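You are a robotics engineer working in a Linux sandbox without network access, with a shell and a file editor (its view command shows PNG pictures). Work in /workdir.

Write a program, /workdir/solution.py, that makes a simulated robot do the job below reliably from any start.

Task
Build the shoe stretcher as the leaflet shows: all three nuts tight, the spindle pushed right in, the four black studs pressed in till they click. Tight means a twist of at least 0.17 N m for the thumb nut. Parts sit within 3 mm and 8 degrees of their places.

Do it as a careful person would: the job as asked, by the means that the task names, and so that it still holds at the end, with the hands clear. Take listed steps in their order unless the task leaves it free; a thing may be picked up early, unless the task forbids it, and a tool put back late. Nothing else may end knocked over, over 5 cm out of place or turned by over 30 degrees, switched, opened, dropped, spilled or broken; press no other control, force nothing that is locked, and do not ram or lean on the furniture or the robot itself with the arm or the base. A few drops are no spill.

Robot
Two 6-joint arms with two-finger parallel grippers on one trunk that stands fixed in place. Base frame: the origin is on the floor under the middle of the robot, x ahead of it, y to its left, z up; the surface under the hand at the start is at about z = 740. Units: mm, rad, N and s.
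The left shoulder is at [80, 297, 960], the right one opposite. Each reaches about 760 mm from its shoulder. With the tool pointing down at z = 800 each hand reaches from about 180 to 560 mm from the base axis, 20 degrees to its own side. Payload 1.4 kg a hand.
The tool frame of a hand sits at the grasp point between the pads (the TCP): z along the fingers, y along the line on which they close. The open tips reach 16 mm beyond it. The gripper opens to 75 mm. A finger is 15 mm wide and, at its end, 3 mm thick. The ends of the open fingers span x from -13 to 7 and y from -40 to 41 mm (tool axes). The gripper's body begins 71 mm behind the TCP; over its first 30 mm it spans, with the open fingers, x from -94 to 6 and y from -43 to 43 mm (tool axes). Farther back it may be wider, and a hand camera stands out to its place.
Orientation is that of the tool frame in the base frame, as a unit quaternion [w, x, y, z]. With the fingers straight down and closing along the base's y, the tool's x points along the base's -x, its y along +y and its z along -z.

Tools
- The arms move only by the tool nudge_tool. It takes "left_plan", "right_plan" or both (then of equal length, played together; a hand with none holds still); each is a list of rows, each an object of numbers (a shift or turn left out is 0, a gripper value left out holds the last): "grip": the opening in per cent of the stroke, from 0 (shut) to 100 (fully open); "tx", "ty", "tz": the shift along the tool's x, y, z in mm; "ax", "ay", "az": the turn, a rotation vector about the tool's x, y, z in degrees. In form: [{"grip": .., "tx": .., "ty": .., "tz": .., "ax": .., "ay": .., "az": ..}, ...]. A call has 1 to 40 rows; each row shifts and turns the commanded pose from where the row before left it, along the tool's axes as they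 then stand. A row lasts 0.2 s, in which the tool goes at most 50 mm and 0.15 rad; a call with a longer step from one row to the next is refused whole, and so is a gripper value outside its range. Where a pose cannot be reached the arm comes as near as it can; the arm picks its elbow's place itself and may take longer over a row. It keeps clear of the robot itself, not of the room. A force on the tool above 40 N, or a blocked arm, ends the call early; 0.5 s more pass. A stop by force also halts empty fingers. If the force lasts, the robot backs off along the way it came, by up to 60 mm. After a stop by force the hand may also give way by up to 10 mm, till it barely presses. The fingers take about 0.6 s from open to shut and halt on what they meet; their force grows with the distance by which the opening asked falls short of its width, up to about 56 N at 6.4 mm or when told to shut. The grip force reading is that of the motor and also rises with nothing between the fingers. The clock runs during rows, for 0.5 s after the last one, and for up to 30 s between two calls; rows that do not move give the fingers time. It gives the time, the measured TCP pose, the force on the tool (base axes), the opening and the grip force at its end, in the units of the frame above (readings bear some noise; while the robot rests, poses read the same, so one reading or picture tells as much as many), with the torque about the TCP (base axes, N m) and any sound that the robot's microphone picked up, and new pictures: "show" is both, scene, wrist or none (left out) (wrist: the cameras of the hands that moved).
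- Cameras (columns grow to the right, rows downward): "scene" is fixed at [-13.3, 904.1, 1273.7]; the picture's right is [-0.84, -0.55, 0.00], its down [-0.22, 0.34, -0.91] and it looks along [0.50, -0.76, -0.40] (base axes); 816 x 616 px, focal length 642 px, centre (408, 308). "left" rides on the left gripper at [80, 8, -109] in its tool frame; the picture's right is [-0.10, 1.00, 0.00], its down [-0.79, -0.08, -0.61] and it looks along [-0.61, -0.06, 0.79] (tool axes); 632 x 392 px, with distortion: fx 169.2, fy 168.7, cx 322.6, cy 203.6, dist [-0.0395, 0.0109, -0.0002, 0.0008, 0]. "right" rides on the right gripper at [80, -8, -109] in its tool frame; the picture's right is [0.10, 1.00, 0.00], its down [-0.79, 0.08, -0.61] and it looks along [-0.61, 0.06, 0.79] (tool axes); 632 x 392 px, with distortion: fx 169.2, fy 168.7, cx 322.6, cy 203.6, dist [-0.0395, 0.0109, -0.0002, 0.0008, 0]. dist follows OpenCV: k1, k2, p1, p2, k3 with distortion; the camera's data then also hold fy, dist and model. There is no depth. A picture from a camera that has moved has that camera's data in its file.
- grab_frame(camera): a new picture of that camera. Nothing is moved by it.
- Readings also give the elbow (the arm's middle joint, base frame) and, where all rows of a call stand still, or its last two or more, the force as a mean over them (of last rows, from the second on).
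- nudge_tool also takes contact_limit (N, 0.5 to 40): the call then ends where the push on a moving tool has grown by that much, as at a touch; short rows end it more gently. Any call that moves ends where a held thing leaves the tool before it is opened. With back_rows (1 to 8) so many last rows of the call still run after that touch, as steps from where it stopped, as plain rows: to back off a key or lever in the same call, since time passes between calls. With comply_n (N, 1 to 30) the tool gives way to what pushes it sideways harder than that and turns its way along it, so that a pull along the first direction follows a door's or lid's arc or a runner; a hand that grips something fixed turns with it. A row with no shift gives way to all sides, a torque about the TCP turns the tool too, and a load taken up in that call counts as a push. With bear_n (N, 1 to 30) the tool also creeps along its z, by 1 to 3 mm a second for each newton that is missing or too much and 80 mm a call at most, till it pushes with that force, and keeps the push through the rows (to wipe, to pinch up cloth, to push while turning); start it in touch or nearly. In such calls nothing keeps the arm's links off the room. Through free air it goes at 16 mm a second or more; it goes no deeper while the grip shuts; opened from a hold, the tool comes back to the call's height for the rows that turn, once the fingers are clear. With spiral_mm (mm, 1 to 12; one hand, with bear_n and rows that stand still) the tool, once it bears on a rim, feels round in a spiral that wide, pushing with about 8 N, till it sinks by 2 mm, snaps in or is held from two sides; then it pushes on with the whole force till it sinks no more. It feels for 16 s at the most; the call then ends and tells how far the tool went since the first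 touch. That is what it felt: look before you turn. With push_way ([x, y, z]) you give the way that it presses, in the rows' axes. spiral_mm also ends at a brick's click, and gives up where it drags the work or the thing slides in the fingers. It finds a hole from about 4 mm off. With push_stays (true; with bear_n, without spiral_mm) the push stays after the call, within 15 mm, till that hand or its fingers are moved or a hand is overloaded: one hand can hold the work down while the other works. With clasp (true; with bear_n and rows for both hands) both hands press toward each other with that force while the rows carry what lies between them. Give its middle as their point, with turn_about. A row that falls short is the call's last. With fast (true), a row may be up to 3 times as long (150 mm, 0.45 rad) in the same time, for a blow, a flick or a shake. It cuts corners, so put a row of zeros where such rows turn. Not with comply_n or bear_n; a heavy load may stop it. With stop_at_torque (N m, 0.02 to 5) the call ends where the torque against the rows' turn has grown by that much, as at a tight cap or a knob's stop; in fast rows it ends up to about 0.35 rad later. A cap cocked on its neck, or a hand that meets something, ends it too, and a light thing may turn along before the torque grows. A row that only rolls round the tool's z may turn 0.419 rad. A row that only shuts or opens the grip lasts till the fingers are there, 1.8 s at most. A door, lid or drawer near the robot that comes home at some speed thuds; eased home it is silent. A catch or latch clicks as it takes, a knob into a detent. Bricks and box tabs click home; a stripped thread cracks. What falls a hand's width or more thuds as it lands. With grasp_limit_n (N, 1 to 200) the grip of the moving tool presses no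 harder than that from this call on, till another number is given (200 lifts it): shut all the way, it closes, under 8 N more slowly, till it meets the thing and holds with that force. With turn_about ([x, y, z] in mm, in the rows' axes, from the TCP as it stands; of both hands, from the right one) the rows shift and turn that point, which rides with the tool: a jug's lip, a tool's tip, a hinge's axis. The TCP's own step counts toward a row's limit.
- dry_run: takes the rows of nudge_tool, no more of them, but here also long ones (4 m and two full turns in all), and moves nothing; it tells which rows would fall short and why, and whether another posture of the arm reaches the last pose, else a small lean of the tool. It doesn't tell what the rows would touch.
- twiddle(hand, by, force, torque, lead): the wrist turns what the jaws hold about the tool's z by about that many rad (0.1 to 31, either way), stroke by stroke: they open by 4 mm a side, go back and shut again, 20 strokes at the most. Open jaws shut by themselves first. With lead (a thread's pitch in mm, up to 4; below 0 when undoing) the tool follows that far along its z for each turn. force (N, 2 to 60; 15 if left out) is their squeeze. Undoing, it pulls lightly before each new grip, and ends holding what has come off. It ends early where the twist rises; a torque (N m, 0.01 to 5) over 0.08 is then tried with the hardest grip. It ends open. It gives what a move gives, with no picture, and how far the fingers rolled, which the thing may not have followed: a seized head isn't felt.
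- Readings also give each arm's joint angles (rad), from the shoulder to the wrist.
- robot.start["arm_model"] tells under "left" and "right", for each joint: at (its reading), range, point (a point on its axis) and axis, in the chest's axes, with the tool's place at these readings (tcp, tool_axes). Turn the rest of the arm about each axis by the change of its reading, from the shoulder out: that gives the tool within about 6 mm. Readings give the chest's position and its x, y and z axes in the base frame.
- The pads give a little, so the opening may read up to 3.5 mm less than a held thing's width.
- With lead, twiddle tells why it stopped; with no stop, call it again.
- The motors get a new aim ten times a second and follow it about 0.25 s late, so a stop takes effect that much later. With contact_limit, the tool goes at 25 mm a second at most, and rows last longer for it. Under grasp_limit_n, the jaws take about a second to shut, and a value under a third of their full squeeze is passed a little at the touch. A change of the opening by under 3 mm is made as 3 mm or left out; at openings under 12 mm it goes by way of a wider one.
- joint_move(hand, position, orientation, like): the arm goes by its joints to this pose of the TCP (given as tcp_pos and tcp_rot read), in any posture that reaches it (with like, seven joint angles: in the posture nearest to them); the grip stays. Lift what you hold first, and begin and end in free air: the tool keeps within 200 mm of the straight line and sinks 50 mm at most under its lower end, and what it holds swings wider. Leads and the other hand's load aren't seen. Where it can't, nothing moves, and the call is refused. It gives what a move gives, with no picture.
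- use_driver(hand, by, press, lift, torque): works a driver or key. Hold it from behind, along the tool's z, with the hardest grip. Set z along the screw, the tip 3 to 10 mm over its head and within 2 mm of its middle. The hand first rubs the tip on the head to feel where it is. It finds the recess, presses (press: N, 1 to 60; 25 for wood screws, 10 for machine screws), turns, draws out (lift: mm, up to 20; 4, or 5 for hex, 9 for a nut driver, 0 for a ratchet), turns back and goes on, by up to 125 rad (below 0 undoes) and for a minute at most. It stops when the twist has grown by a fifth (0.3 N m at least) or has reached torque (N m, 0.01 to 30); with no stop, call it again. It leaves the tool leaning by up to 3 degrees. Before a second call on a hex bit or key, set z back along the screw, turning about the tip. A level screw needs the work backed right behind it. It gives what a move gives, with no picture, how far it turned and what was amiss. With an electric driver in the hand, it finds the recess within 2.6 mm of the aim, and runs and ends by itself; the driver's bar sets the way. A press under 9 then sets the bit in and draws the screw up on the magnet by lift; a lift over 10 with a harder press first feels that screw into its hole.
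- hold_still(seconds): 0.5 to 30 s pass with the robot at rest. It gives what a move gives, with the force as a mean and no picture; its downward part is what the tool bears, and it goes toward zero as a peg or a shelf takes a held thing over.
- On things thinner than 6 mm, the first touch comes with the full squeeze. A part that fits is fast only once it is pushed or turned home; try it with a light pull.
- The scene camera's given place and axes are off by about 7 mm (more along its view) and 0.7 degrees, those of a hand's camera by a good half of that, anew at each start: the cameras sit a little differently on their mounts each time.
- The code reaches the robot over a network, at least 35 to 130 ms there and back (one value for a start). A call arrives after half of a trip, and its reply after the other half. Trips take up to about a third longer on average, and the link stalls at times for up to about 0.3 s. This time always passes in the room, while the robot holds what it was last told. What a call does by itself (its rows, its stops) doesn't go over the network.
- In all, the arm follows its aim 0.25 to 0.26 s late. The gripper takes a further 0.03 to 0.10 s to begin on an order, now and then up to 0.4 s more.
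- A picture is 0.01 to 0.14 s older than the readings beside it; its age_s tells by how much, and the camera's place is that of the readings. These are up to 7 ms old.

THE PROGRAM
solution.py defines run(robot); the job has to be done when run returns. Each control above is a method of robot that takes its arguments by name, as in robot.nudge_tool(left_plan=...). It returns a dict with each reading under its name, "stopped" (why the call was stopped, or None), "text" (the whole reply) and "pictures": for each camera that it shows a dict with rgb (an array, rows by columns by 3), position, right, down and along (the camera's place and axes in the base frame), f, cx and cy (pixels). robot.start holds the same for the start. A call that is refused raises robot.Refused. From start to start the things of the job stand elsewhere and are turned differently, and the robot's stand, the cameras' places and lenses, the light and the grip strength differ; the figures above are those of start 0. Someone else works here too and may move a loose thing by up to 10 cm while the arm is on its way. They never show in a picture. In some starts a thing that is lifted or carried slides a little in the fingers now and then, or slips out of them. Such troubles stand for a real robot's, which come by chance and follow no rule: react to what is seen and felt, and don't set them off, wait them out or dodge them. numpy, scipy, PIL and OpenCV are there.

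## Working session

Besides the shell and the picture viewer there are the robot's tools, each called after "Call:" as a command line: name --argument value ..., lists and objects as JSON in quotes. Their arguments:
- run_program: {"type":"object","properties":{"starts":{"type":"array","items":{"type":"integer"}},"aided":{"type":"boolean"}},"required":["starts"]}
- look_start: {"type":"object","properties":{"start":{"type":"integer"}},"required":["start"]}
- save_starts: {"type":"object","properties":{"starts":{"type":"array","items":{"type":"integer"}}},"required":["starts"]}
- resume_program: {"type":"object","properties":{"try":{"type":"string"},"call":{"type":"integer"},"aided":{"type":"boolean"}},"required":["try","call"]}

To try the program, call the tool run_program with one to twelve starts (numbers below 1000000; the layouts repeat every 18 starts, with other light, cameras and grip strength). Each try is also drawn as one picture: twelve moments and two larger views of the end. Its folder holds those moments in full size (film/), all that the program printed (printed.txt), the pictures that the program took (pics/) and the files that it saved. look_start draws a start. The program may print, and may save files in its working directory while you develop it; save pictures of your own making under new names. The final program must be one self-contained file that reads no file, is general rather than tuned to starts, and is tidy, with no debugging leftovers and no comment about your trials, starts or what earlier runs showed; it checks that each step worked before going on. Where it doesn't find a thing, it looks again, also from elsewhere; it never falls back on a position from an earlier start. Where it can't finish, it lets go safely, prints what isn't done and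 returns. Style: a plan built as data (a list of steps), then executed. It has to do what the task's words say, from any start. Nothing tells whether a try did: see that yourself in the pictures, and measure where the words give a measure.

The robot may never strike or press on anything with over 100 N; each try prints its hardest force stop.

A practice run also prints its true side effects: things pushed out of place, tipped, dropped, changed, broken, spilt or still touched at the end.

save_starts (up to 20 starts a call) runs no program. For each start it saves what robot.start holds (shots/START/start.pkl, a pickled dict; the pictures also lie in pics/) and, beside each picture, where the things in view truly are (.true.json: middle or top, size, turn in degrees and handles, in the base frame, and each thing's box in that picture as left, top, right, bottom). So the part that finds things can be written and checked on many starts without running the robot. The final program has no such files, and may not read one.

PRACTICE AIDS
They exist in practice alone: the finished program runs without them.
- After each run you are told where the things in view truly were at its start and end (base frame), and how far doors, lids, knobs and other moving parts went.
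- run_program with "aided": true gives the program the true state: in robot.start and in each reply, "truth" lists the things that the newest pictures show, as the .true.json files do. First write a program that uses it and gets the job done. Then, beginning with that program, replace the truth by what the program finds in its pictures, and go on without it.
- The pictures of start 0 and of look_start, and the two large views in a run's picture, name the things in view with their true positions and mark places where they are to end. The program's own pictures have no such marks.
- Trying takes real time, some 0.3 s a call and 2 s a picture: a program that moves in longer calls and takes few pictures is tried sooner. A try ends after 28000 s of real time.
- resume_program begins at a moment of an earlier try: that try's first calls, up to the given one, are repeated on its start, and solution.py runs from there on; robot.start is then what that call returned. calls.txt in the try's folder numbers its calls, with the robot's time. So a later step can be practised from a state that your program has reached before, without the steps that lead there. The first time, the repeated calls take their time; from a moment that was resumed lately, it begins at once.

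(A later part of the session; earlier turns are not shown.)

```bash
cd /workdir; cat runs/010*/printed.txt | cut -c1-150 | sed 's/  */ /g'
```

```text
(-300, 765, 0, 0) 24 e robot's body [ 198. -300. 765.] [ 0. 0.12 2.72 0.3 -0. 0. ]
(-300, 765, 90, 0) 20 e robot's body [ 222. -300. 765.] [0.27 0.08 2.77 0.29 0. 1.31]
(-300, 765, -60, 0) 21 e robot's body [ 216. -300. 765.] [-0.21 0.12 2.72 0.3 -0. -0.84]
(-300, 765, 120, 0) 14 e robot's body [ 258. -300. 765.] [0.21 0.12 2.73 0.3 0. 1.88]
(-300, 765, 20, 25) 8 e robot's body [ 294. -300. 765.] [-0.05 0.12 2.74 -0.13 0.17 0.37]
(-300, 765, 20, -30) 29 e robot's body [ 168. -300. 765.] [ 0.18 0.57 2.4 0.69 -0.08 0.14]
(-300, 830, 0, 0) 20 e robot's body [ 222. -300. 830.] [ 0. -0.05 2.52 0.68 -0. 0. ]
(-300, 830, 90, 0) 22 e robot's body [ 210. -300. 830.] [ 0.29 -0.27 2.69 0.72 0. 1.29]
(-300, 830, -60, 0) 23 e robot's body [ 204. -300. 830.] [-0.23 -0.21 2.64 0.7 -0. -0.82]
(-300, 830, 120, 0) 20 e robot's body [ 222. -300. 830.] [ 0.27 -0.33 2.73 0.74 0. 1.83]
(-300, 830, 20, 25) 20 e robot's body [ 222. -300. 830.] [-0.08 -0.55 2.85 0.44 0.18 0.39]
(-300, 830, 20, -30) 26 e robot's body [ 186. -300. 830.] [ 0.17 0.37 2.3 0.99 -0.09 0.15]
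(-300, 900, 0, 0) 23 e robot's body [ 204. -300. 900.] [ 0. -0.28 2.39 1.04 -0. 0. ]
(-300, 900, 90, 0) 26 e robot's body [ 186. -300. 900.] [ 0.34 -0.53 2.53 1.14 0. 1.23]
(-300, 900, -60, 0) 28 e robot's body [ 174. -300. 900.] [-0.27 -0.5 2.51 1.12 -0. -0.77]
(-300, 900, 120, 0) 23 e robot's body [ 204. -300. 900.] [ 0.3 -0.56 2.54 1.16 0. 1.79]
(-300, 900, 20, 25) 19 e robot's body [ 228. -300. 900.] [-0.07 -0.65 2.59 0.8 0.17 0.39]
(-300, 900, 20, -30) 34 e robot's body [ 138. -300. 900.] [ 0.21 0.01 2.38 1.27 -0.07 0.12]
(-200, 765, 0, 0) 27 e robot's body [ 180. -200. 765.] [ 0.55 0.16 2.68 0.31 -0. -0.55]
(-200, 765, 90, 0) 20 e robot's body [ 222. -200. 765.] [0.73 0.23 2.58 0.33 0. 0.84]
(-200, 765, -60, 0) 21 e robot's body [ 216. -200. 765.] [ 0.33 0.14 2.69 0.3 -0. -1.38]
(-200, 765, 120, 0) 14 e robot's body [ 258. -200. 765.] [0.67 0.25 2.55 0.34 0. 1.43]
(-200, 765, 20, 25) 8 e robot's body [ 294. -200. 765.] [ 0.41 0.18 2.68 -0.15 -0.03 -0.06]
(-200, 765, 20, -30) 29 e robot's body [ 168. -200. 765.] [ 0.57 0.64 2.24 0.78 0.11 -0.19]
(-200, 830, 0, 0) 30 e robot's body [ 162. -200. 830.] [ 0.6 -0.18 2.62 0.7 -0. -0.6 ]
(-200, 830, 90, 0) 22 e robot's body [ 210. -200. 830.] [ 0.76 -0.05 2.51 0.68 0. 0.81]
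(-200, 830, -60, 0) 23 e robot's body [ 204. -200. 830.] [ 0.36 -0.17 2.62 0.7 -0. -1.4 ]
(-200, 830, 120, 0) 20 e robot's body [ 222. -200. 830.] [ 0.78 -0.09 2.55 0.68 0. 1.32]
(-200, 830, 20, 25) 20 e robot's body [ 222. -200. 830.] [ 0.59 -0.4 2.78 0.33 -0.1 -0.22]
(-200, 830, 20, -30) 26 e robot's body [ 186. -200. 830.] [ 0.53 0.46 2.14 1.05 0.09 -0.16]
(-200, 900, 0, 0) 38 e robot's body [ 114. -200. 900.] [ 0.8 -0.5 2.52 1.13 -0. -0.8 ]
(-200, 900, 90, 0) 38 e robot's body [ 114. -200. 900.] [ 1.21 -0.44 2.48 1.09 0. 0.36]
(-200, 900, -60, 0) 32 e robot's body [ 150. -200. 900.] [ 0.5 -0.56 2.54 1.16 -0. -1.55]
(-200, 900, 120, 0) 35 e robot's body [ 132. -200. 900.] [ 1.22 -0.47 2.5 1.11 0. 0.87]
(-200, 900, 20, 25) 17 e robot's body [ 240. -200. 900.] [ 0.53 -0.47 2.52 0.67 -0.08 -0.17]
(-200, 900, 20, -30) 2 the shoulder) [ 330. -200. 900.] [ 0.35 0.76 1.31 1.59 0. -0. ]
(-100, 765, 0, 0) 29 e robot's body [ 168. -100. 765.] [ 0.92 0.32 2.43 0.38 -0. -0.92]
(-100, 765, 90, 0) 20 e robot's body [ 222. -100. 765.] [0.98 0.44 2.25 0.45 0. 0.59]
(-100, 765, -60, 0) 21 e robot's body [ 216. -100. 765.] [ 0.74 0.3 2.48 0.37 -0. -1.79]
(-100, 765, 120, 0) 14 e robot's body [ 258. -100. 765.] [0.93 0.45 2.24 0.46 0. 1.16]
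(-100, 765, 20, 25) 8 e robot's body [ 294. -100. 765.] [ 0.75 0.33 2.44 -0.04 -0.16 -0.36]
(-100, 765, 20, -30) 29 e robot's body [ 168. -100. 765.] [ 0.83 0.77 1.94 0.91 0.23 -0.42]
(-100, 830, 0, 0) 30 e robot's body [ 162. -100. 830.] [ 0.94 0.1 2.36 0.68 -0. -0.94]
(-100, 830, 90, 0) 22 e robot's body [ 210. -100. 830.] [1.02 0.23 2.2 0.71 0. 0.55]
(-100, 830, -60, 0) 23 e robot's body [ 204. -100. 830.] [ 0.77 0.04 2.42 0.68 -0. -1.82]
(-100, 830, 120, 0) 20 e robot's body [ 222. -100. 830.] [1.04 0.2 2.24 0.7 0. 1.06]
(-100, 830, 20, 25) 24 e robot's body [ 198. -100. 830.] [ 1.05 -0.1 2.56 0.33 -0.28 -0.65]
(-100, 830, 20, -30) 26 e robot's body [ 186. -100. 830.] [ 0.79 0.63 1.84 1.15 0.21 -0.39]
(-100, 900, 0, 0) free every row is in reach
(-100, 900, 90, 0) free every row is in reach
(-100, 900, -60, 0) 35 the shoulder) [ 132. -100. 900.] [ 1.04 -0.28 2.39 1.04 -0. -2.09]
(-100, 900, 120, 0) free every row is in reach
(-100, 900, 20, 25) free every row is in reach
(-100, 900, 20, -30) 2 the shoulder) [ 330. -100. 900.] [ 0.56 0.98 0.92 1.76 0.11 -0.18]
(0, 765, 0, 0) 29 e robot's body [168. 0. 765.] [ 1.1 0.55 2.05 0.54 -0. -1.1 ]
(0, 765, 90, 0) 20 e robot's body [222. 0. 765.] [1.13 0.68 1.82 0.64 0. 0.44]
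(0, 765, -60, 0) 21 e robot's body [216. 0. 765.] [ 0.97 0.5 2.14 0.5 -0. -2.02]
(0, 765, 120, 0) 14 e robot's body [258. 0. 765.] [1.09 0.68 1.82 0.64 0. 1. ]
(0, 765, 20, 25) 8 e robot's body [294. 0. 765.] [ 0.95 0.54 2.09 0.15 -0.24 -0.56]
(0, 765, 20, -30) 2 the shoulder) [330. 0. 765.] [ 0.73 1.59 0.24 1.81 0.19 -0.33]
(0, 830, 0, 0) 29 e robot's body [168. 0. 830.] [ 1.1 0.4 1.97 0.77 -0. -1.1 ]
(0, 830, 90, 0) 22 e robot's body [210. 0. 830.] [1.16 0.53 1.77 0.84 0. 0.41]
(0, 830, -60, 0) 23 e robot's body [204. 0. 830.] [ 1.01 0.31 2.09 0.74 -0. -2.05]
(0, 830, 120, 0) 20 e robot's body [222. 0. 830.] [1.18 0.49 1.82 0.83 0. 0.92]
(0, 830, 20, 25) 24 e robot's body [198. 0. 830.] [ 1.21 0.24 2.19 0.42 -0.33 -0.81]
(0, 830, 20, -30) 2 the shoulder) [330. 0. 830.] [ 0.73 1.46 0.24 1.93 0.19 -0.33]
(0, 900, 0, 0) free every row is in reach
(0, 900, 90, 0) free every row is in reach
(0, 900, -60, 0) 25 the shoulder) [192. 0. 900.] [ 1.04 0.17 1.96 1.01 -0. -2.09]
(0, 900, 120, 0) free every row is in reach
(0, 900, 20, 25) free every row is in reach
(0, 900, 20, -30) 2 the shoulder) [330. 0. 900.] [ 0.73 1.33 0.24 2.06 0.19 -0.33]
(100, 765, 0, 0) 22 e robot's body [167.16 100. 765. ] [ 1.21 0.82 1.55 0.77 -0. -1.21]
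(100, 765, 90, 0) 13 e robot's body [221.16 100. 765. ] [1.22 0.99 1.23 0.92 0. 0.35]
(100, 765, -60, 0) 7 the shoulder) [257.16 100. 765. ] [ 1.03 0.81 1.57 0.76 -0. -2.07]
(100, 765, 120, 0) 7 e robot's body [257.16 100. 765. ] [1.19 0.99 1.23 0.92 0. 0.9 ]
(100, 765, 20, 25) 2 e robot's body [287.16 100. 765. ] [ 1.1 0.78 1.63 0.4 -0.29 -0.7 ]
(100, 765, 20, -30) 2 the shoulder) [287.16 100. 765. ] [ 0.91 1.58 0.24 1.77 0.27 -0.5 ]
(100, 830, 0, 0) 22 e robot's body [167.16 100. 830. ] [ 1.21 0.71 1.47 0.97 -0. -1.21]
(100, 830, 90, 0) 15 e robot's body [209.16 100. 830. ] [1.25 0.88 1.17 1.1 0. 0.32]
(100, 830, -60, 0) 7 the shoulder) [257.16 100. 830. ] [ 1.03 0.69 1.5 0.95 -0. -2.07]
(100, 830, 120, 0) 12 e robot's body [227.16 100. 830. ] [1.25 0.85 1.22 1.07 0. 0.84]
(100, 830, 20, 25) 17 e robot's body [197.16 100. 830. ] [ 1.3 0.56 1.72 0.6 -0.35 -0.9 ]
(100, 830, 20, -30) 2 the shoulder) [287.16 100. 830. ] [ 0.91 1.47 0.24 1.89 0.27 -0.5 ]
(100, 900, 0, 0) free every row is in reach
(100, 900, 90, 0) free every row is in reach
(100, 900, -60, 0) 8 the shoulder) [251.16 100. 900. ] [ 1.04 0.61 1.35 1.18 -0. -2.09]
(100, 900, 120, 0) free every row is in reach
(100, 900, 20, 25) free every row is in reach
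(100, 900, 20, -30) 2 the shoulder) [287.16 100. 900. ] [ 0.91 1.35 0.24 2.01 0.27 -0.5 ]
('arm', -45, 0, -45, 343) 22 the other arm [343. -50. 860.] [ 0.61 0.5 1.68 0.96 -0. -1.39]
('arm', -45, 0, -45, 300) 23 the other arm [300. -43. 860.] [ 0.69 0.4 1.83 0.91 -0. -1.48]
('arm', -45, 0, 0, 343) 19 the other arm [343. -71. 860.] [ 0.61 0.56 1.58 1. -0. -0.61]
('arm', -45, 0, 0, 300) 17 the other arm [300. -85. 860.] [ 0.65 0.41 1.82 0.92 -0. -0.65]
('arm', -45, 0, 45, 343) 14 the other arm [ 343. -106. 860.] [0.62 0.52 1.66 0.97 0. 0.16]
('arm', -45, 0, 45, 300) 14 the other arm [ 300. -106. 860.] [0.69 0.4 1.83 0.91 0. 0.09]
('arm', -45, 0, 90, 343) 11 the other arm [ 343. -127. 860.] [0.65 0.41 1.81 0.92 0. 0.92]
('arm', -45, 0, 90, 300) 15 the other arm [300. -99. 860.] [0.8 0.36 1.88 0.9 0. 0.78]
('arm', -45, 0, 135, 343) 17 the other arm [343. -85. 860.] [0.77 0.4 1.84 0.91 0. 1.58]
('arm', -45, 0, 135, 300) 19 the other arm [300. -71. 860.] [0.89 0.33 1.93 0.88 0. 1.46]
('arm', -90, 0, -45, 343) 24 the other arm [343. -36. 860.] [ 0.64 0.53 1.63 0.98 -0. -1.42]
('arm', -90, 0, -45, 300) 19 the other arm [300. -71. 860.] [ 0.63 0.34 1.92 0.89 -0. -1.42]
('arm', -90, 0, 0, 343) 20 the other arm [343. -64. 860.] [ 0.63 0.58 1.56 1. -0. -0.63]
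('arm', -90, 0, 0, 300) 16 the other arm [300. -92. 860.] [ 0.63 0.4 1.84 0.91 -0. -0.63]
('arm', -90, 0, 45, 343) 15 the other arm [343. -99. 860.] [0.64 0.53 1.63 0.98 0. 0.15]
('arm', -90, 0, 45, 300) 10 the other arm [ 300. -134. 860.] [0.63 0.34 1.92 0.88 0. 0.16]
('arm', -90, 0, 90, 343) 9 the other arm [ 343. -141. 860.] [0.62 0.38 1.86 0.9 0. 0.95]
('arm', -90, 0, 90, 300) 10 the other arm [ 300. -134. 860.] [0.72 0.28 1.99 0.86 0. 0.85]
('arm', -90, 0, 135, 343) 10 the other arm [ 343. -134. 860.] [0.66 0.29 1.99 0.87 0. 1.69]
('arm', -90, 0, 135, 300) 15 the other arm [300. -99. 860.] [0.84 0.26 2.02 0.86 0. 1.52]
('arm', 0, 0, -45, 343) 26 the other arm [343. -22. 860.] [ 0.67 0.56 1.58 1. -0. -1.45]
('arm', 0, 0, -45, 300) 30 the other arm [300. 6. 860.] [ 0.79 0.52 1.66 0.97 -0. -1.58]
('arm', 0, 0, 0, 343) 22 the other arm [343. -50. 860.] [ 0.65 0.61 1.51 1.02 -0. -0.65]
('arm', 0, 0, 0, 300) 24 the other arm [300. -36. 860.] [ 0.75 0.52 1.65 0.97 -0. -0.75]
('arm', 0, 0, 45, 343) 17 the other arm [343. -85. 860.] [0.66 0.56 1.58 1. 0. 0.12]
('arm', 0, 0, 45, 300) 22 the other arm [300. -50. 860.] [ 0.8 0.53 1.63 0.98 -0. -0.02]
('arm', 0, 0, 90, 343) 18 the other arm [343. -78. 860.] [0.75 0.52 1.64 0.97 0. 0.82]
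('arm', 0, 0, 90, 300) 20 the other arm [300. -64. 860.] [0.86 0.45 1.75 0.94 0. 0.71]
('arm', 0, 0, 135, 343) 21 the other arm [343. -57. 860.] [0.83 0.47 1.73 0.94 0. 1.53]
('arm', 0, 0, 135, 300) 25 the other arm [300. -29. 860.] [0.97 0.45 1.76 0.93 0. 1.39]
('arm', -90, 35, -45, 343) 37 the other arm [343. 55. 860.] [ 0.8 0.77 1.24 1.13 -0. -1.59]
('arm', -90, 35, -45, 300) 35 the other arm [300. 41. 860.] [ 0.85 0.61 1.51 1.02 -0. -1.64]
('arm', -90, 35, 0, 343) 34 the other arm [343. 34. 860.] [ 0.8 0.85 1.1 1.19 -0. -0.8 ]
('arm', -90, 35, 0, 300) 29 the other arm [300. -1. 860.] [ 0.81 0.61 1.5 1.03 -0. -0.81]
('arm', -90, 35, 45, 343) 28 the other arm [343. -8. 860.] [ 0.8 0.77 1.24 1.13 -0. -0.01]
('arm', -90, 35, 45, 300) 26 the other arm [300. -22. 860.] [ 0.85 0.61 1.51 1.02 -0. -0.07]
('arm', -90, 35, 90, 343) 23 the other arm [343. -43. 860.] [0.82 0.62 1.5 1.03 0. 0.75]
('arm', -90, 35, 90, 300) 27 the other arm [300. -15. 860.] [0.94 0.59 1.53 1.01 0. 0.63]
('arm', -90, 35, 135, 343) 28 the other arm [343. -8. 860.] [0.91 0.6 1.52 1.02 0. 1.45]
('arm', -90, 35, 135, 300) 29 the other arm [300. -1. 860.] [1.01 0.53 1.63 0.98 0. 1.35]
('arm', -135, 0, -45, 343) 25 the other arm [343. -29. 860.] [ 0.65 0.55 1.61 0.99 -0. -1.44]
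('arm', -135, 0, -45, 300) 24 the other arm [300. -36. 860.] [ 0.71 0.41 1.81 0.92 -0. -1.5 ]
('arm', -135, 0, 0, 343) 26 the other arm [343. -22. 860.] [ 0.7 0.68 1.4 1.07 -0. -0.7 ]
('arm', -135, 0, 0, 300) 21 the other arm [300. -57. 860.] [ 0.71 0.47 1.72 0.95 -0. -0.71]
('arm', -135, 0, 45, 343) 20 the other arm [343. -64. 860.] [0.7 0.61 1.5 1.03 0. 0.08]
('arm', -135, 0, 45, 300) 15 the other arm [300. -99. 860.] [0.71 0.41 1.81 0.92 0. 0.08]
('arm', -135, 0, 90, 343) 14 the other arm [ 343. -106. 860.] [0.7 0.46 1.75 0.94 0. 0.87]
('arm', -135, 0, 90, 300) 9 the other arm [ 300. -141. 860.] [0.7 0.27 2.02 0.86 0. 0.87]
('arm', -135, 0, 135, 343) 12 the other arm [ 343. -120. 860.] [0.7 0.32 1.95 0.88 0. 1.66]
('arm', -135, 0, 135, 300) 13 the other arm [ 300. -113. 860.] [0.81 0.22 2.07 0.85 0. 1.55]
```

```bash
cd /workdir; wc -l src/*.py; cat src/p0_head.py src/p1_shapes.py
```

```text
    6 src/build.py
   21 src/exp.py
   43 src/lab.py
   25 src/lab2.py
  107 src/p0_head.py
  194 src/p1_shapes.py
   45 src/p2_arm.py
  172 src/p3_see.py
  189 src/p4_world.py
   89 src/p5_hand.py
  891 total
"""Builds the shoe stretcher.

The wrist cameras find the parts by fitting outline models to their pictures. The same fits
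calibrate the arms and show how a part lies in the fingers. PLAN, at the end of the file, lists
the steps of the leaflet; each step is carried out, checked and, if need be, repeated.
Units are mm and rad; a pose is a 4x4 matrix.
"""
import itertools
from dataclasses import dataclass

import cv2
import numpy as np
from scipy.interpolate import PchipInterpolator
from scipy.spatial import ConvexHull, HalfspaceIntersection
from scipy.spatial.transform import Rotation

TABLE = 740.0
DEG = np.pi / 180
X, Y, Z = np.eye(3)


class Trouble(Exception):
    """A step did not go as intended and has to be begun again."""


# ---------------------------------------------------------------- poses

def unit(v):
    v = np.asarray(v, float)
    return v / np.maximum(np.linalg.norm(v, axis=-1, keepdims=True), 1e-12)


def norm(v):
    return np.linalg.norm(v, axis=-1)


def pose(place=(0, 0, 0), turn=None):
    """The pose at a place, turned by a rotation vector or matrix."""
    T = np.eye(4)
    T[:3, 3] = place
    if turn is not None:
        turn = np.asarray(turn, float)
        T[:3, :3] = turn if turn.ndim == 2 else cv2.Rodrigues(turn)[0]
    return T


def shift(x=0.0, y=0.0, z=0.0):
    return pose((x, y, z))


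def spin(axis, degrees, about=(0, 0, 0)):
    """A turn about an axis through a point."""
    T = pose(turn=np.asarray(axis) * degrees * DEG)
    T[:3, 3] = about - T[:3, :3] @ about
    return T


def flat(x, y, yaw=0.0, z=TABLE):
    return pose((x, y, z), Z * yaw * DEG)


def inverse(T):
    return pose(-T[:3, :3].T @ T[:3, 3], T[:3, :3].T)


def carry(T, points):
    return np.asarray(points, float) @ T[:3, :3].T + T[:3, 3]


def turn_of(T):
    return Rotation.from_matrix(T[:3, :3]).as_rotvec()


def yaw_of(T):
    return np.arctan2(T[1, 0], T[0, 0]) / DEG


def gap_between(A, B):
    """Distance in mm and angle in degrees between two poses."""
    return norm(A[:3, 3] - B[:3, 3]), norm(turn_of(inverse(A) @ B)) / DEG


def blend(A, B, share):
    T = A @ pose(turn=turn_of(inverse(A) @ B) * share)
    T[:3, 3] = A[:3, 3] + (B[:3, 3] - A[:3, 3]) * share
    return T


def nudge(move):
    """The pose of a small move, given as (turn, shift)."""
    return pose(move[3:], move[:3])


def move_of(T):
    return np.r_[turn_of(T), T[:3, 3]]


def scatter(degrees, mm):
    """The covariance of a small move; each spread is one number or one for each axis."""
    return np.diag(np.r_[np.ones(3) * degrees * DEG, np.ones(3) * mm] ** 2)


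def twist_map(T):
    """Maps a small (turn, shift) in the axes of T to one about the base origin."""
    M = np.kron(np.eye(2), T[:3, :3])
    M[3:, :3] = np.cross(T[:3, 3], T[:3, :3].T).T
    return M


# ---------------------------------------------------------------- shapes

BLUE, WOOD, BRASS, BLACK, RED, WHITE, STEEL, HOLE = range(8)


def prism(corners, low, high):
    return [(x, y, z) for x, y in corners for z in (low, high)]


def box(x0, x1, y0, y1, low, high):
    return prism(itertools.product((x0, x1), (y0, y1)), low, high)


def lathe(profile, x=0.0, y=0.0, sides=24):
    """A round body from (radius, height) pairs."""
    angles = np.arange(sides) * 2 * np.pi / sides
    grow = np.cos(np.pi / sides) ** -0.5
    return [(x + r * grow * np.cos(a), y + r * grow * np.sin(a), z) for r, z in profile for a in angles]


def lathe_x(profile, sides=24):
    return np.array(lathe(profile, sides=sides))[:, [2, 0, 1]]


def rounded(corners, radii, steps=6):
    corners, out = np.array(corners, float), []
    for i, (p, r) in enumerate(zip(corners, radii)):
        a, b = unit(corners[i - 1] - p), unit(corners[(i + 1) % len(corners)] - p)
        half = np.arccos(a @ b) / 2
        centre = p + unit(a + b) * r / np.sin(half)
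        u, v = p + a * r / np.tan(half) - centre, p + b * r / np.tan(half) - centre
        out += [centre + unit(u * (1 - t) + v * t) * r for t in np.linspace(0, 1, steps)]
    return out


class Shape:
    """A union of convex solids with round marks on it, and sample points along its edges."""

    def __init__(self, solids, marks=(), step=1.5, crease=40):
        self.planes, self.corners, self.colours, rows = [], [], [], []
        for k, (points, colour) in enumerate(solids):
            hull = ConvexHull(np.array(points, float))
            self.planes.append(np.unique(hull.equations.round(5), axis=0))
            self.corners.append(hull.points[hull.vertices])
            self.colours.append(colour)
            rows += [(*row, colour, k) for row in self._edges(hull, step, crease)]
        rows = np.array(rows)
        outside = np.ones(len(rows), bool)
        for (k, planes), normal in itertools.product(enumerate(self.planes), (rows[:, 6:9], rows[:, 9:12])):
            probe = rows[:, :3] + 0.15 * normal
            outside &= (rows[:, -1] == k) | ((probe @ planes[:, :3].T + planes[:, 3]).max(1) > 0.05)
        rows = np.array([*rows[outside], *((*row, HOLE, -1) for mark in marks for row in self._mark(*mark))])
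        self.points, self.tangents, self.face_a, self.face_b = np.split(rows[:, :12], 4, axis=1)
        self.lengths, self.sharp, self.colour = rows[:, 12], rows[:, 13] > 0, rows[:, 14].astype(int)
        self.vertices = np.vstack(self.corners)
        self.middle = (self.vertices.min(0) + self.vertices.max(0)) / 2
        self.radius = norm(self.vertices - self.middle).max()
        self.balls = [(c.mean(0), norm(c - c.mean(0)).max()) for c in self.corners]

    @staticmethod
    def _edges(hull, step, crease):
        normals = hull.equations[:, :3]
        for f, (triangle, neighbours) in enumerate(zip(hull.simplices, hull.neighbors)):
            for j, g in enumerate(neighbours):
                bend = normals[f] @ normals[g]
                if g > f and bend < 1 - 1e-7:
                    a, b = hull.points[triangle[j - 2]], hull.points[triangle[j - 1]]
                    length = norm(b - a)
                    count = max(1, round(length / step))
                    for t in (np.arange(count) + 0.5) / count:
                        yield (*(a + t * (b - a)), *((b - a) / length), *normals[f], *normals[g],
                               length / count, bend < np.cos(crease * DEG))

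    @staticmethod
    def _mark(centre, normal, radius):
        u = unit(np.cross(normal, (0.3, 0.5, 0.1)))
        count = round(2 * np.pi * radius)
        for a in np.arange(count) * 2 * np.pi / count:
            out = np.cos(a) * u + np.sin(a) * np.cross(normal, u)
            yield (*(centre + radius * out), *np.cross(normal, out), *normal, *out, 1.0, False)

    def hides(self, eye, points):
        """Which points lie behind this shape, seen from the eye."""
        far = norm(points - eye)
        rays, hidden = (points - eye) / far[:, None], np.zeros(len(points), bool)
        for planes, (centre, radius) in zip(self.planes, self.balls):
            along = rays @ (centre - eye)
            near = (centre - eye) @ (centre - eye) - along ** 2 < radius ** 2
            i = np.flatnonzero(near & (along - radius < far) & ~hidden)
            if len(i):
                slope = rays[i] @ planes[:, :3].T
                slope[np.abs(slope) < 1e-9] = 1e-9
                hit = -(planes[:, :3] @ eye + planes[:, 3] + 0.05) / slope
                enter, leave = np.where(slope < 0, hit, -1e9).max(1), np.where(slope > 0, hit, 1e9).min(1)
                hidden[i] = (enter < leave) & (enter < far[i] - 0.8) & (leave > 0)
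        return hidden

    def visible(self, eye):
        """The edge points seen from the eye, and which of them are on the silhouette."""
        to_eye = unit(eye - self.points)
        a, b = (to_eye * self.face_a).sum(1), (to_eye * self.face_b).sum(1)
        mark = self.colour == HOLE
        rim = (a * b < 0) & ~mark
        i = np.flatnonzero(rim | (self.sharp & (a > 0) & (b > 0)) | (mark & (a > 0.25)))
        i = i[~self.hides(eye, self.points[i])]
        return i, rim[i]

    def clearance(self, points):
        """How far each point is from the shape, at least; negative inside."""
        out = norm(points - self.middle) - self.radius
        near = out < 40
        if near.any():
            out[near] = np.min([(points[near] @ p[:, :3].T + p[:, 3]).max(1) for p in self.planes], axis=0)
        return out


def frame_shape():
    plate = rounded([(9.9, -30.9), (107.7, -23.9), (107.7, 23.9), (9.9, 30.9)], [6] * 4)
    pins = [(27, 24, 2.9, 50.6), (27, -24, 2.9, 50.6), (-90, 13.5, 2.9, 49.8), (-90, -13.5, 2.45, 14.9),
            (98, 16, 2.45, 8.9), (98, -16, 2.45, 8.9)]
    solids = [(box(-107.9, -73.1, -23.9, 23.9, 0, 3.5), BLUE), (box(-74, 11, -8.95, 8.95, 0, 3.5), BLUE),
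              (prism(plate, 0, 3.5), BLUE)]
    return Shape(solids + [(lathe([(r, 2.5), (r, h - 0.6), (r - 0.6, h)], x, y, 16), STEEL) for x, y, r, h in pins])


TOE_HOLE = (-53.0, 2.0, 30.8)
TOE_SOCKETS = ((-8.0, 3.1, 34.9), (32.0, -5.9, 30.3))


def toe_shape(side):
    stations = (-66, -40, -10, 20, 40, 52, 60, 66)
    width = PchipInterpolator(stations, (30.2, 36.4, 39.6, 40.8, 35.3, 29.2, 21.7, 10.1))
    height = PchipInterpolator(stations, (34.9, 37.0, 35.1, 31.1, 27.6, 23.1, 17.9, 8.6))
    points, inner = [], -20.9
    for x in (-66, -53, -40, -25, -10, 5, 20, 30, 40, 46, 52, 56, 60, 63, 66):
        w, h = width(x), height(x)
        points += [(x, inner, 0), (x, inner + 0.935 * w, 0)]
        points += [(x, inner + w * np.cos(a) ** 0.49, h * (0.07 + 0.93 * np.sin(a) ** 0.49))
                   for a in np.linspace(0, np.pi / 2, 9)]
    planes = np.unique(ConvexHull(points).equations.round(7), axis=0)
    solids = []
    for x0, x1, y0, top in ((-67, -37.3, -11.5, 30.8), (-38.3, -22.8, -17, 50), (-23.8, 6.5, -9.5, 50),
                            (5.5, 70, inner, 50)):
        cuts = [[-1, 0, 0, x0], [1, 0, 0, -x1], [0, -1, 0, y0], [0, 0, 1, -top]]
        piece = HalfspaceIntersection(np.vstack([planes, cuts]), np.array([(x0 + x1) / 2, y0 + 2, 5.0]))
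        solids.append((piece.intersections * [1, side, 1], WOOD))
    solids += [(lathe([(5.5, z - 6), (5.5, z)], x, side * y), BRASS) for x, y, z in TOE_SOCKETS]
    marks = [((x, side * y, z), Z, r) for (x, y, z), r in zip((TOE_HOLE, *TOE_SOCKETS), (3.35, 2.8, 2.8))]
    return Shape(solids, marks, crease=55)


def heel_shape():
    def section(e):
        corners = [(-17.4 + e, -24.6 + e), (17.8 - e, -24.6 + e), (17.8 - e, 24.6 - e), (-17.4 + e, 24.6 - e)]
        return rounded(corners, [8.2 - e, 3 - e / 2, 3 - e / 2, 17.4 - e], 7)

    marks = [((2.1, 13.5, 33.2), Z, 3.3), ((-17.4, 0, 14.2), -X, 4.1), ((17.8, 0, 14.2), X, 4.1)]
    return Shape([(prism(section(0), 0, 31.7) + prism(section(1.5), 0, 33.2), WOOD)], marks, crease=50)


def finger_shape(side):
    def section(z, back, inner, outer):
        return [(7, 0, z), (7, side * outer, z), (back, side * inner, z), (back, side * max(outer * 0.7, inner + 0.5), z)]

    tip = section(14.5, -6.7, 0, 2.3) + [(x, side * y, 16) for x in (5.4, -4.7) for y in (0, 1.6)]
    middle = section(-11.6, -26.3, 0, 7)
    root = section(-44.5, -63.9, 5.3, 20.7) + section(-58, -63.9, 7.5, 26)
    return Shape([(tip + middle, BLACK), (middle + root, BLACK)], crease=179)


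SHAPES = {
    "frame": frame_shape(),
    "left toe": toe_shape(1),
    "right toe": toe_shape(-1),
    "heel": heel_shape(),
    "wedge": Shape([(prism([(x, s * y) for x, y in ((-13.4, 11.8), (2, 11.8), (13.1, 5.9)) for s in (1, -1)],
                           0, 39.2), BLACK)], [((-13.4, 0, 14), -X, 4.5)]),
    "bearing": Shape([(box(-10.8, 10.8, -9.8, 9.8, 0, 29.6), BRASS)],
                     [((10.8 * s, 0, 14.3), s * X, 4.5) for s in (1, -1)]),
    "link": Shape([(box(-11.8, 11.8, -31.9, 31.9, 0, 3.6), STEEL)], [((0, 24 * s, 3.6), Z, 3.55) for s in (1, -1)]),
    "nut": Shape([(lathe([(10.3, 4.3), (11.3, 5.3), (11.3, 12.6), (10.3, 13.6)], sides=32), BRASS),
                  (lathe([(7.2, 0), (7.2, 5.3)]), BRASS)], [((0, 0, 13.6), Z, 3.1), ((0, 0, 0), -Z, 3.1)], crease=50),
    "stud": Shape([(lathe([(7.8, 6), (7.8, 15), (6.3, 18.5), (4.1, 19.7)]), BLACK)], crease=60),
    "spindle": Shape([(lathe_x([(3.85, -58.4), (3.85, 117.7), (2.1, 120.2)], 16), STEEL),
                      (lathe_x([(7.9, -57.4), (8.7, -74)]), RED),
                      (lathe_x([(8.7, -74), (12.3, -95), (11.9, -113), (6.9, -119.7)]), RED)], crease=70),
    "board": Shape([(box(-119.9, 119.9, -64.8, 64.8, 0, 7.2), WOOD)], step=3),
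    "rack": Shape([(box(-75, 75, -19.85, 19.85, 0, 13.3), WOOD)], step=3),
}
FINGERS = {side: finger_shape(side) for side in (1, -1)}
PALM = Shape([(box(-94, 12, -45, 45, -101, -70), BLACK), (box(-90, 12, -70, 70, -80, -52), BLACK),
              (lathe([(32, -100), (32, -260)], -44, 0, 8), BLACK)], step=30)
```

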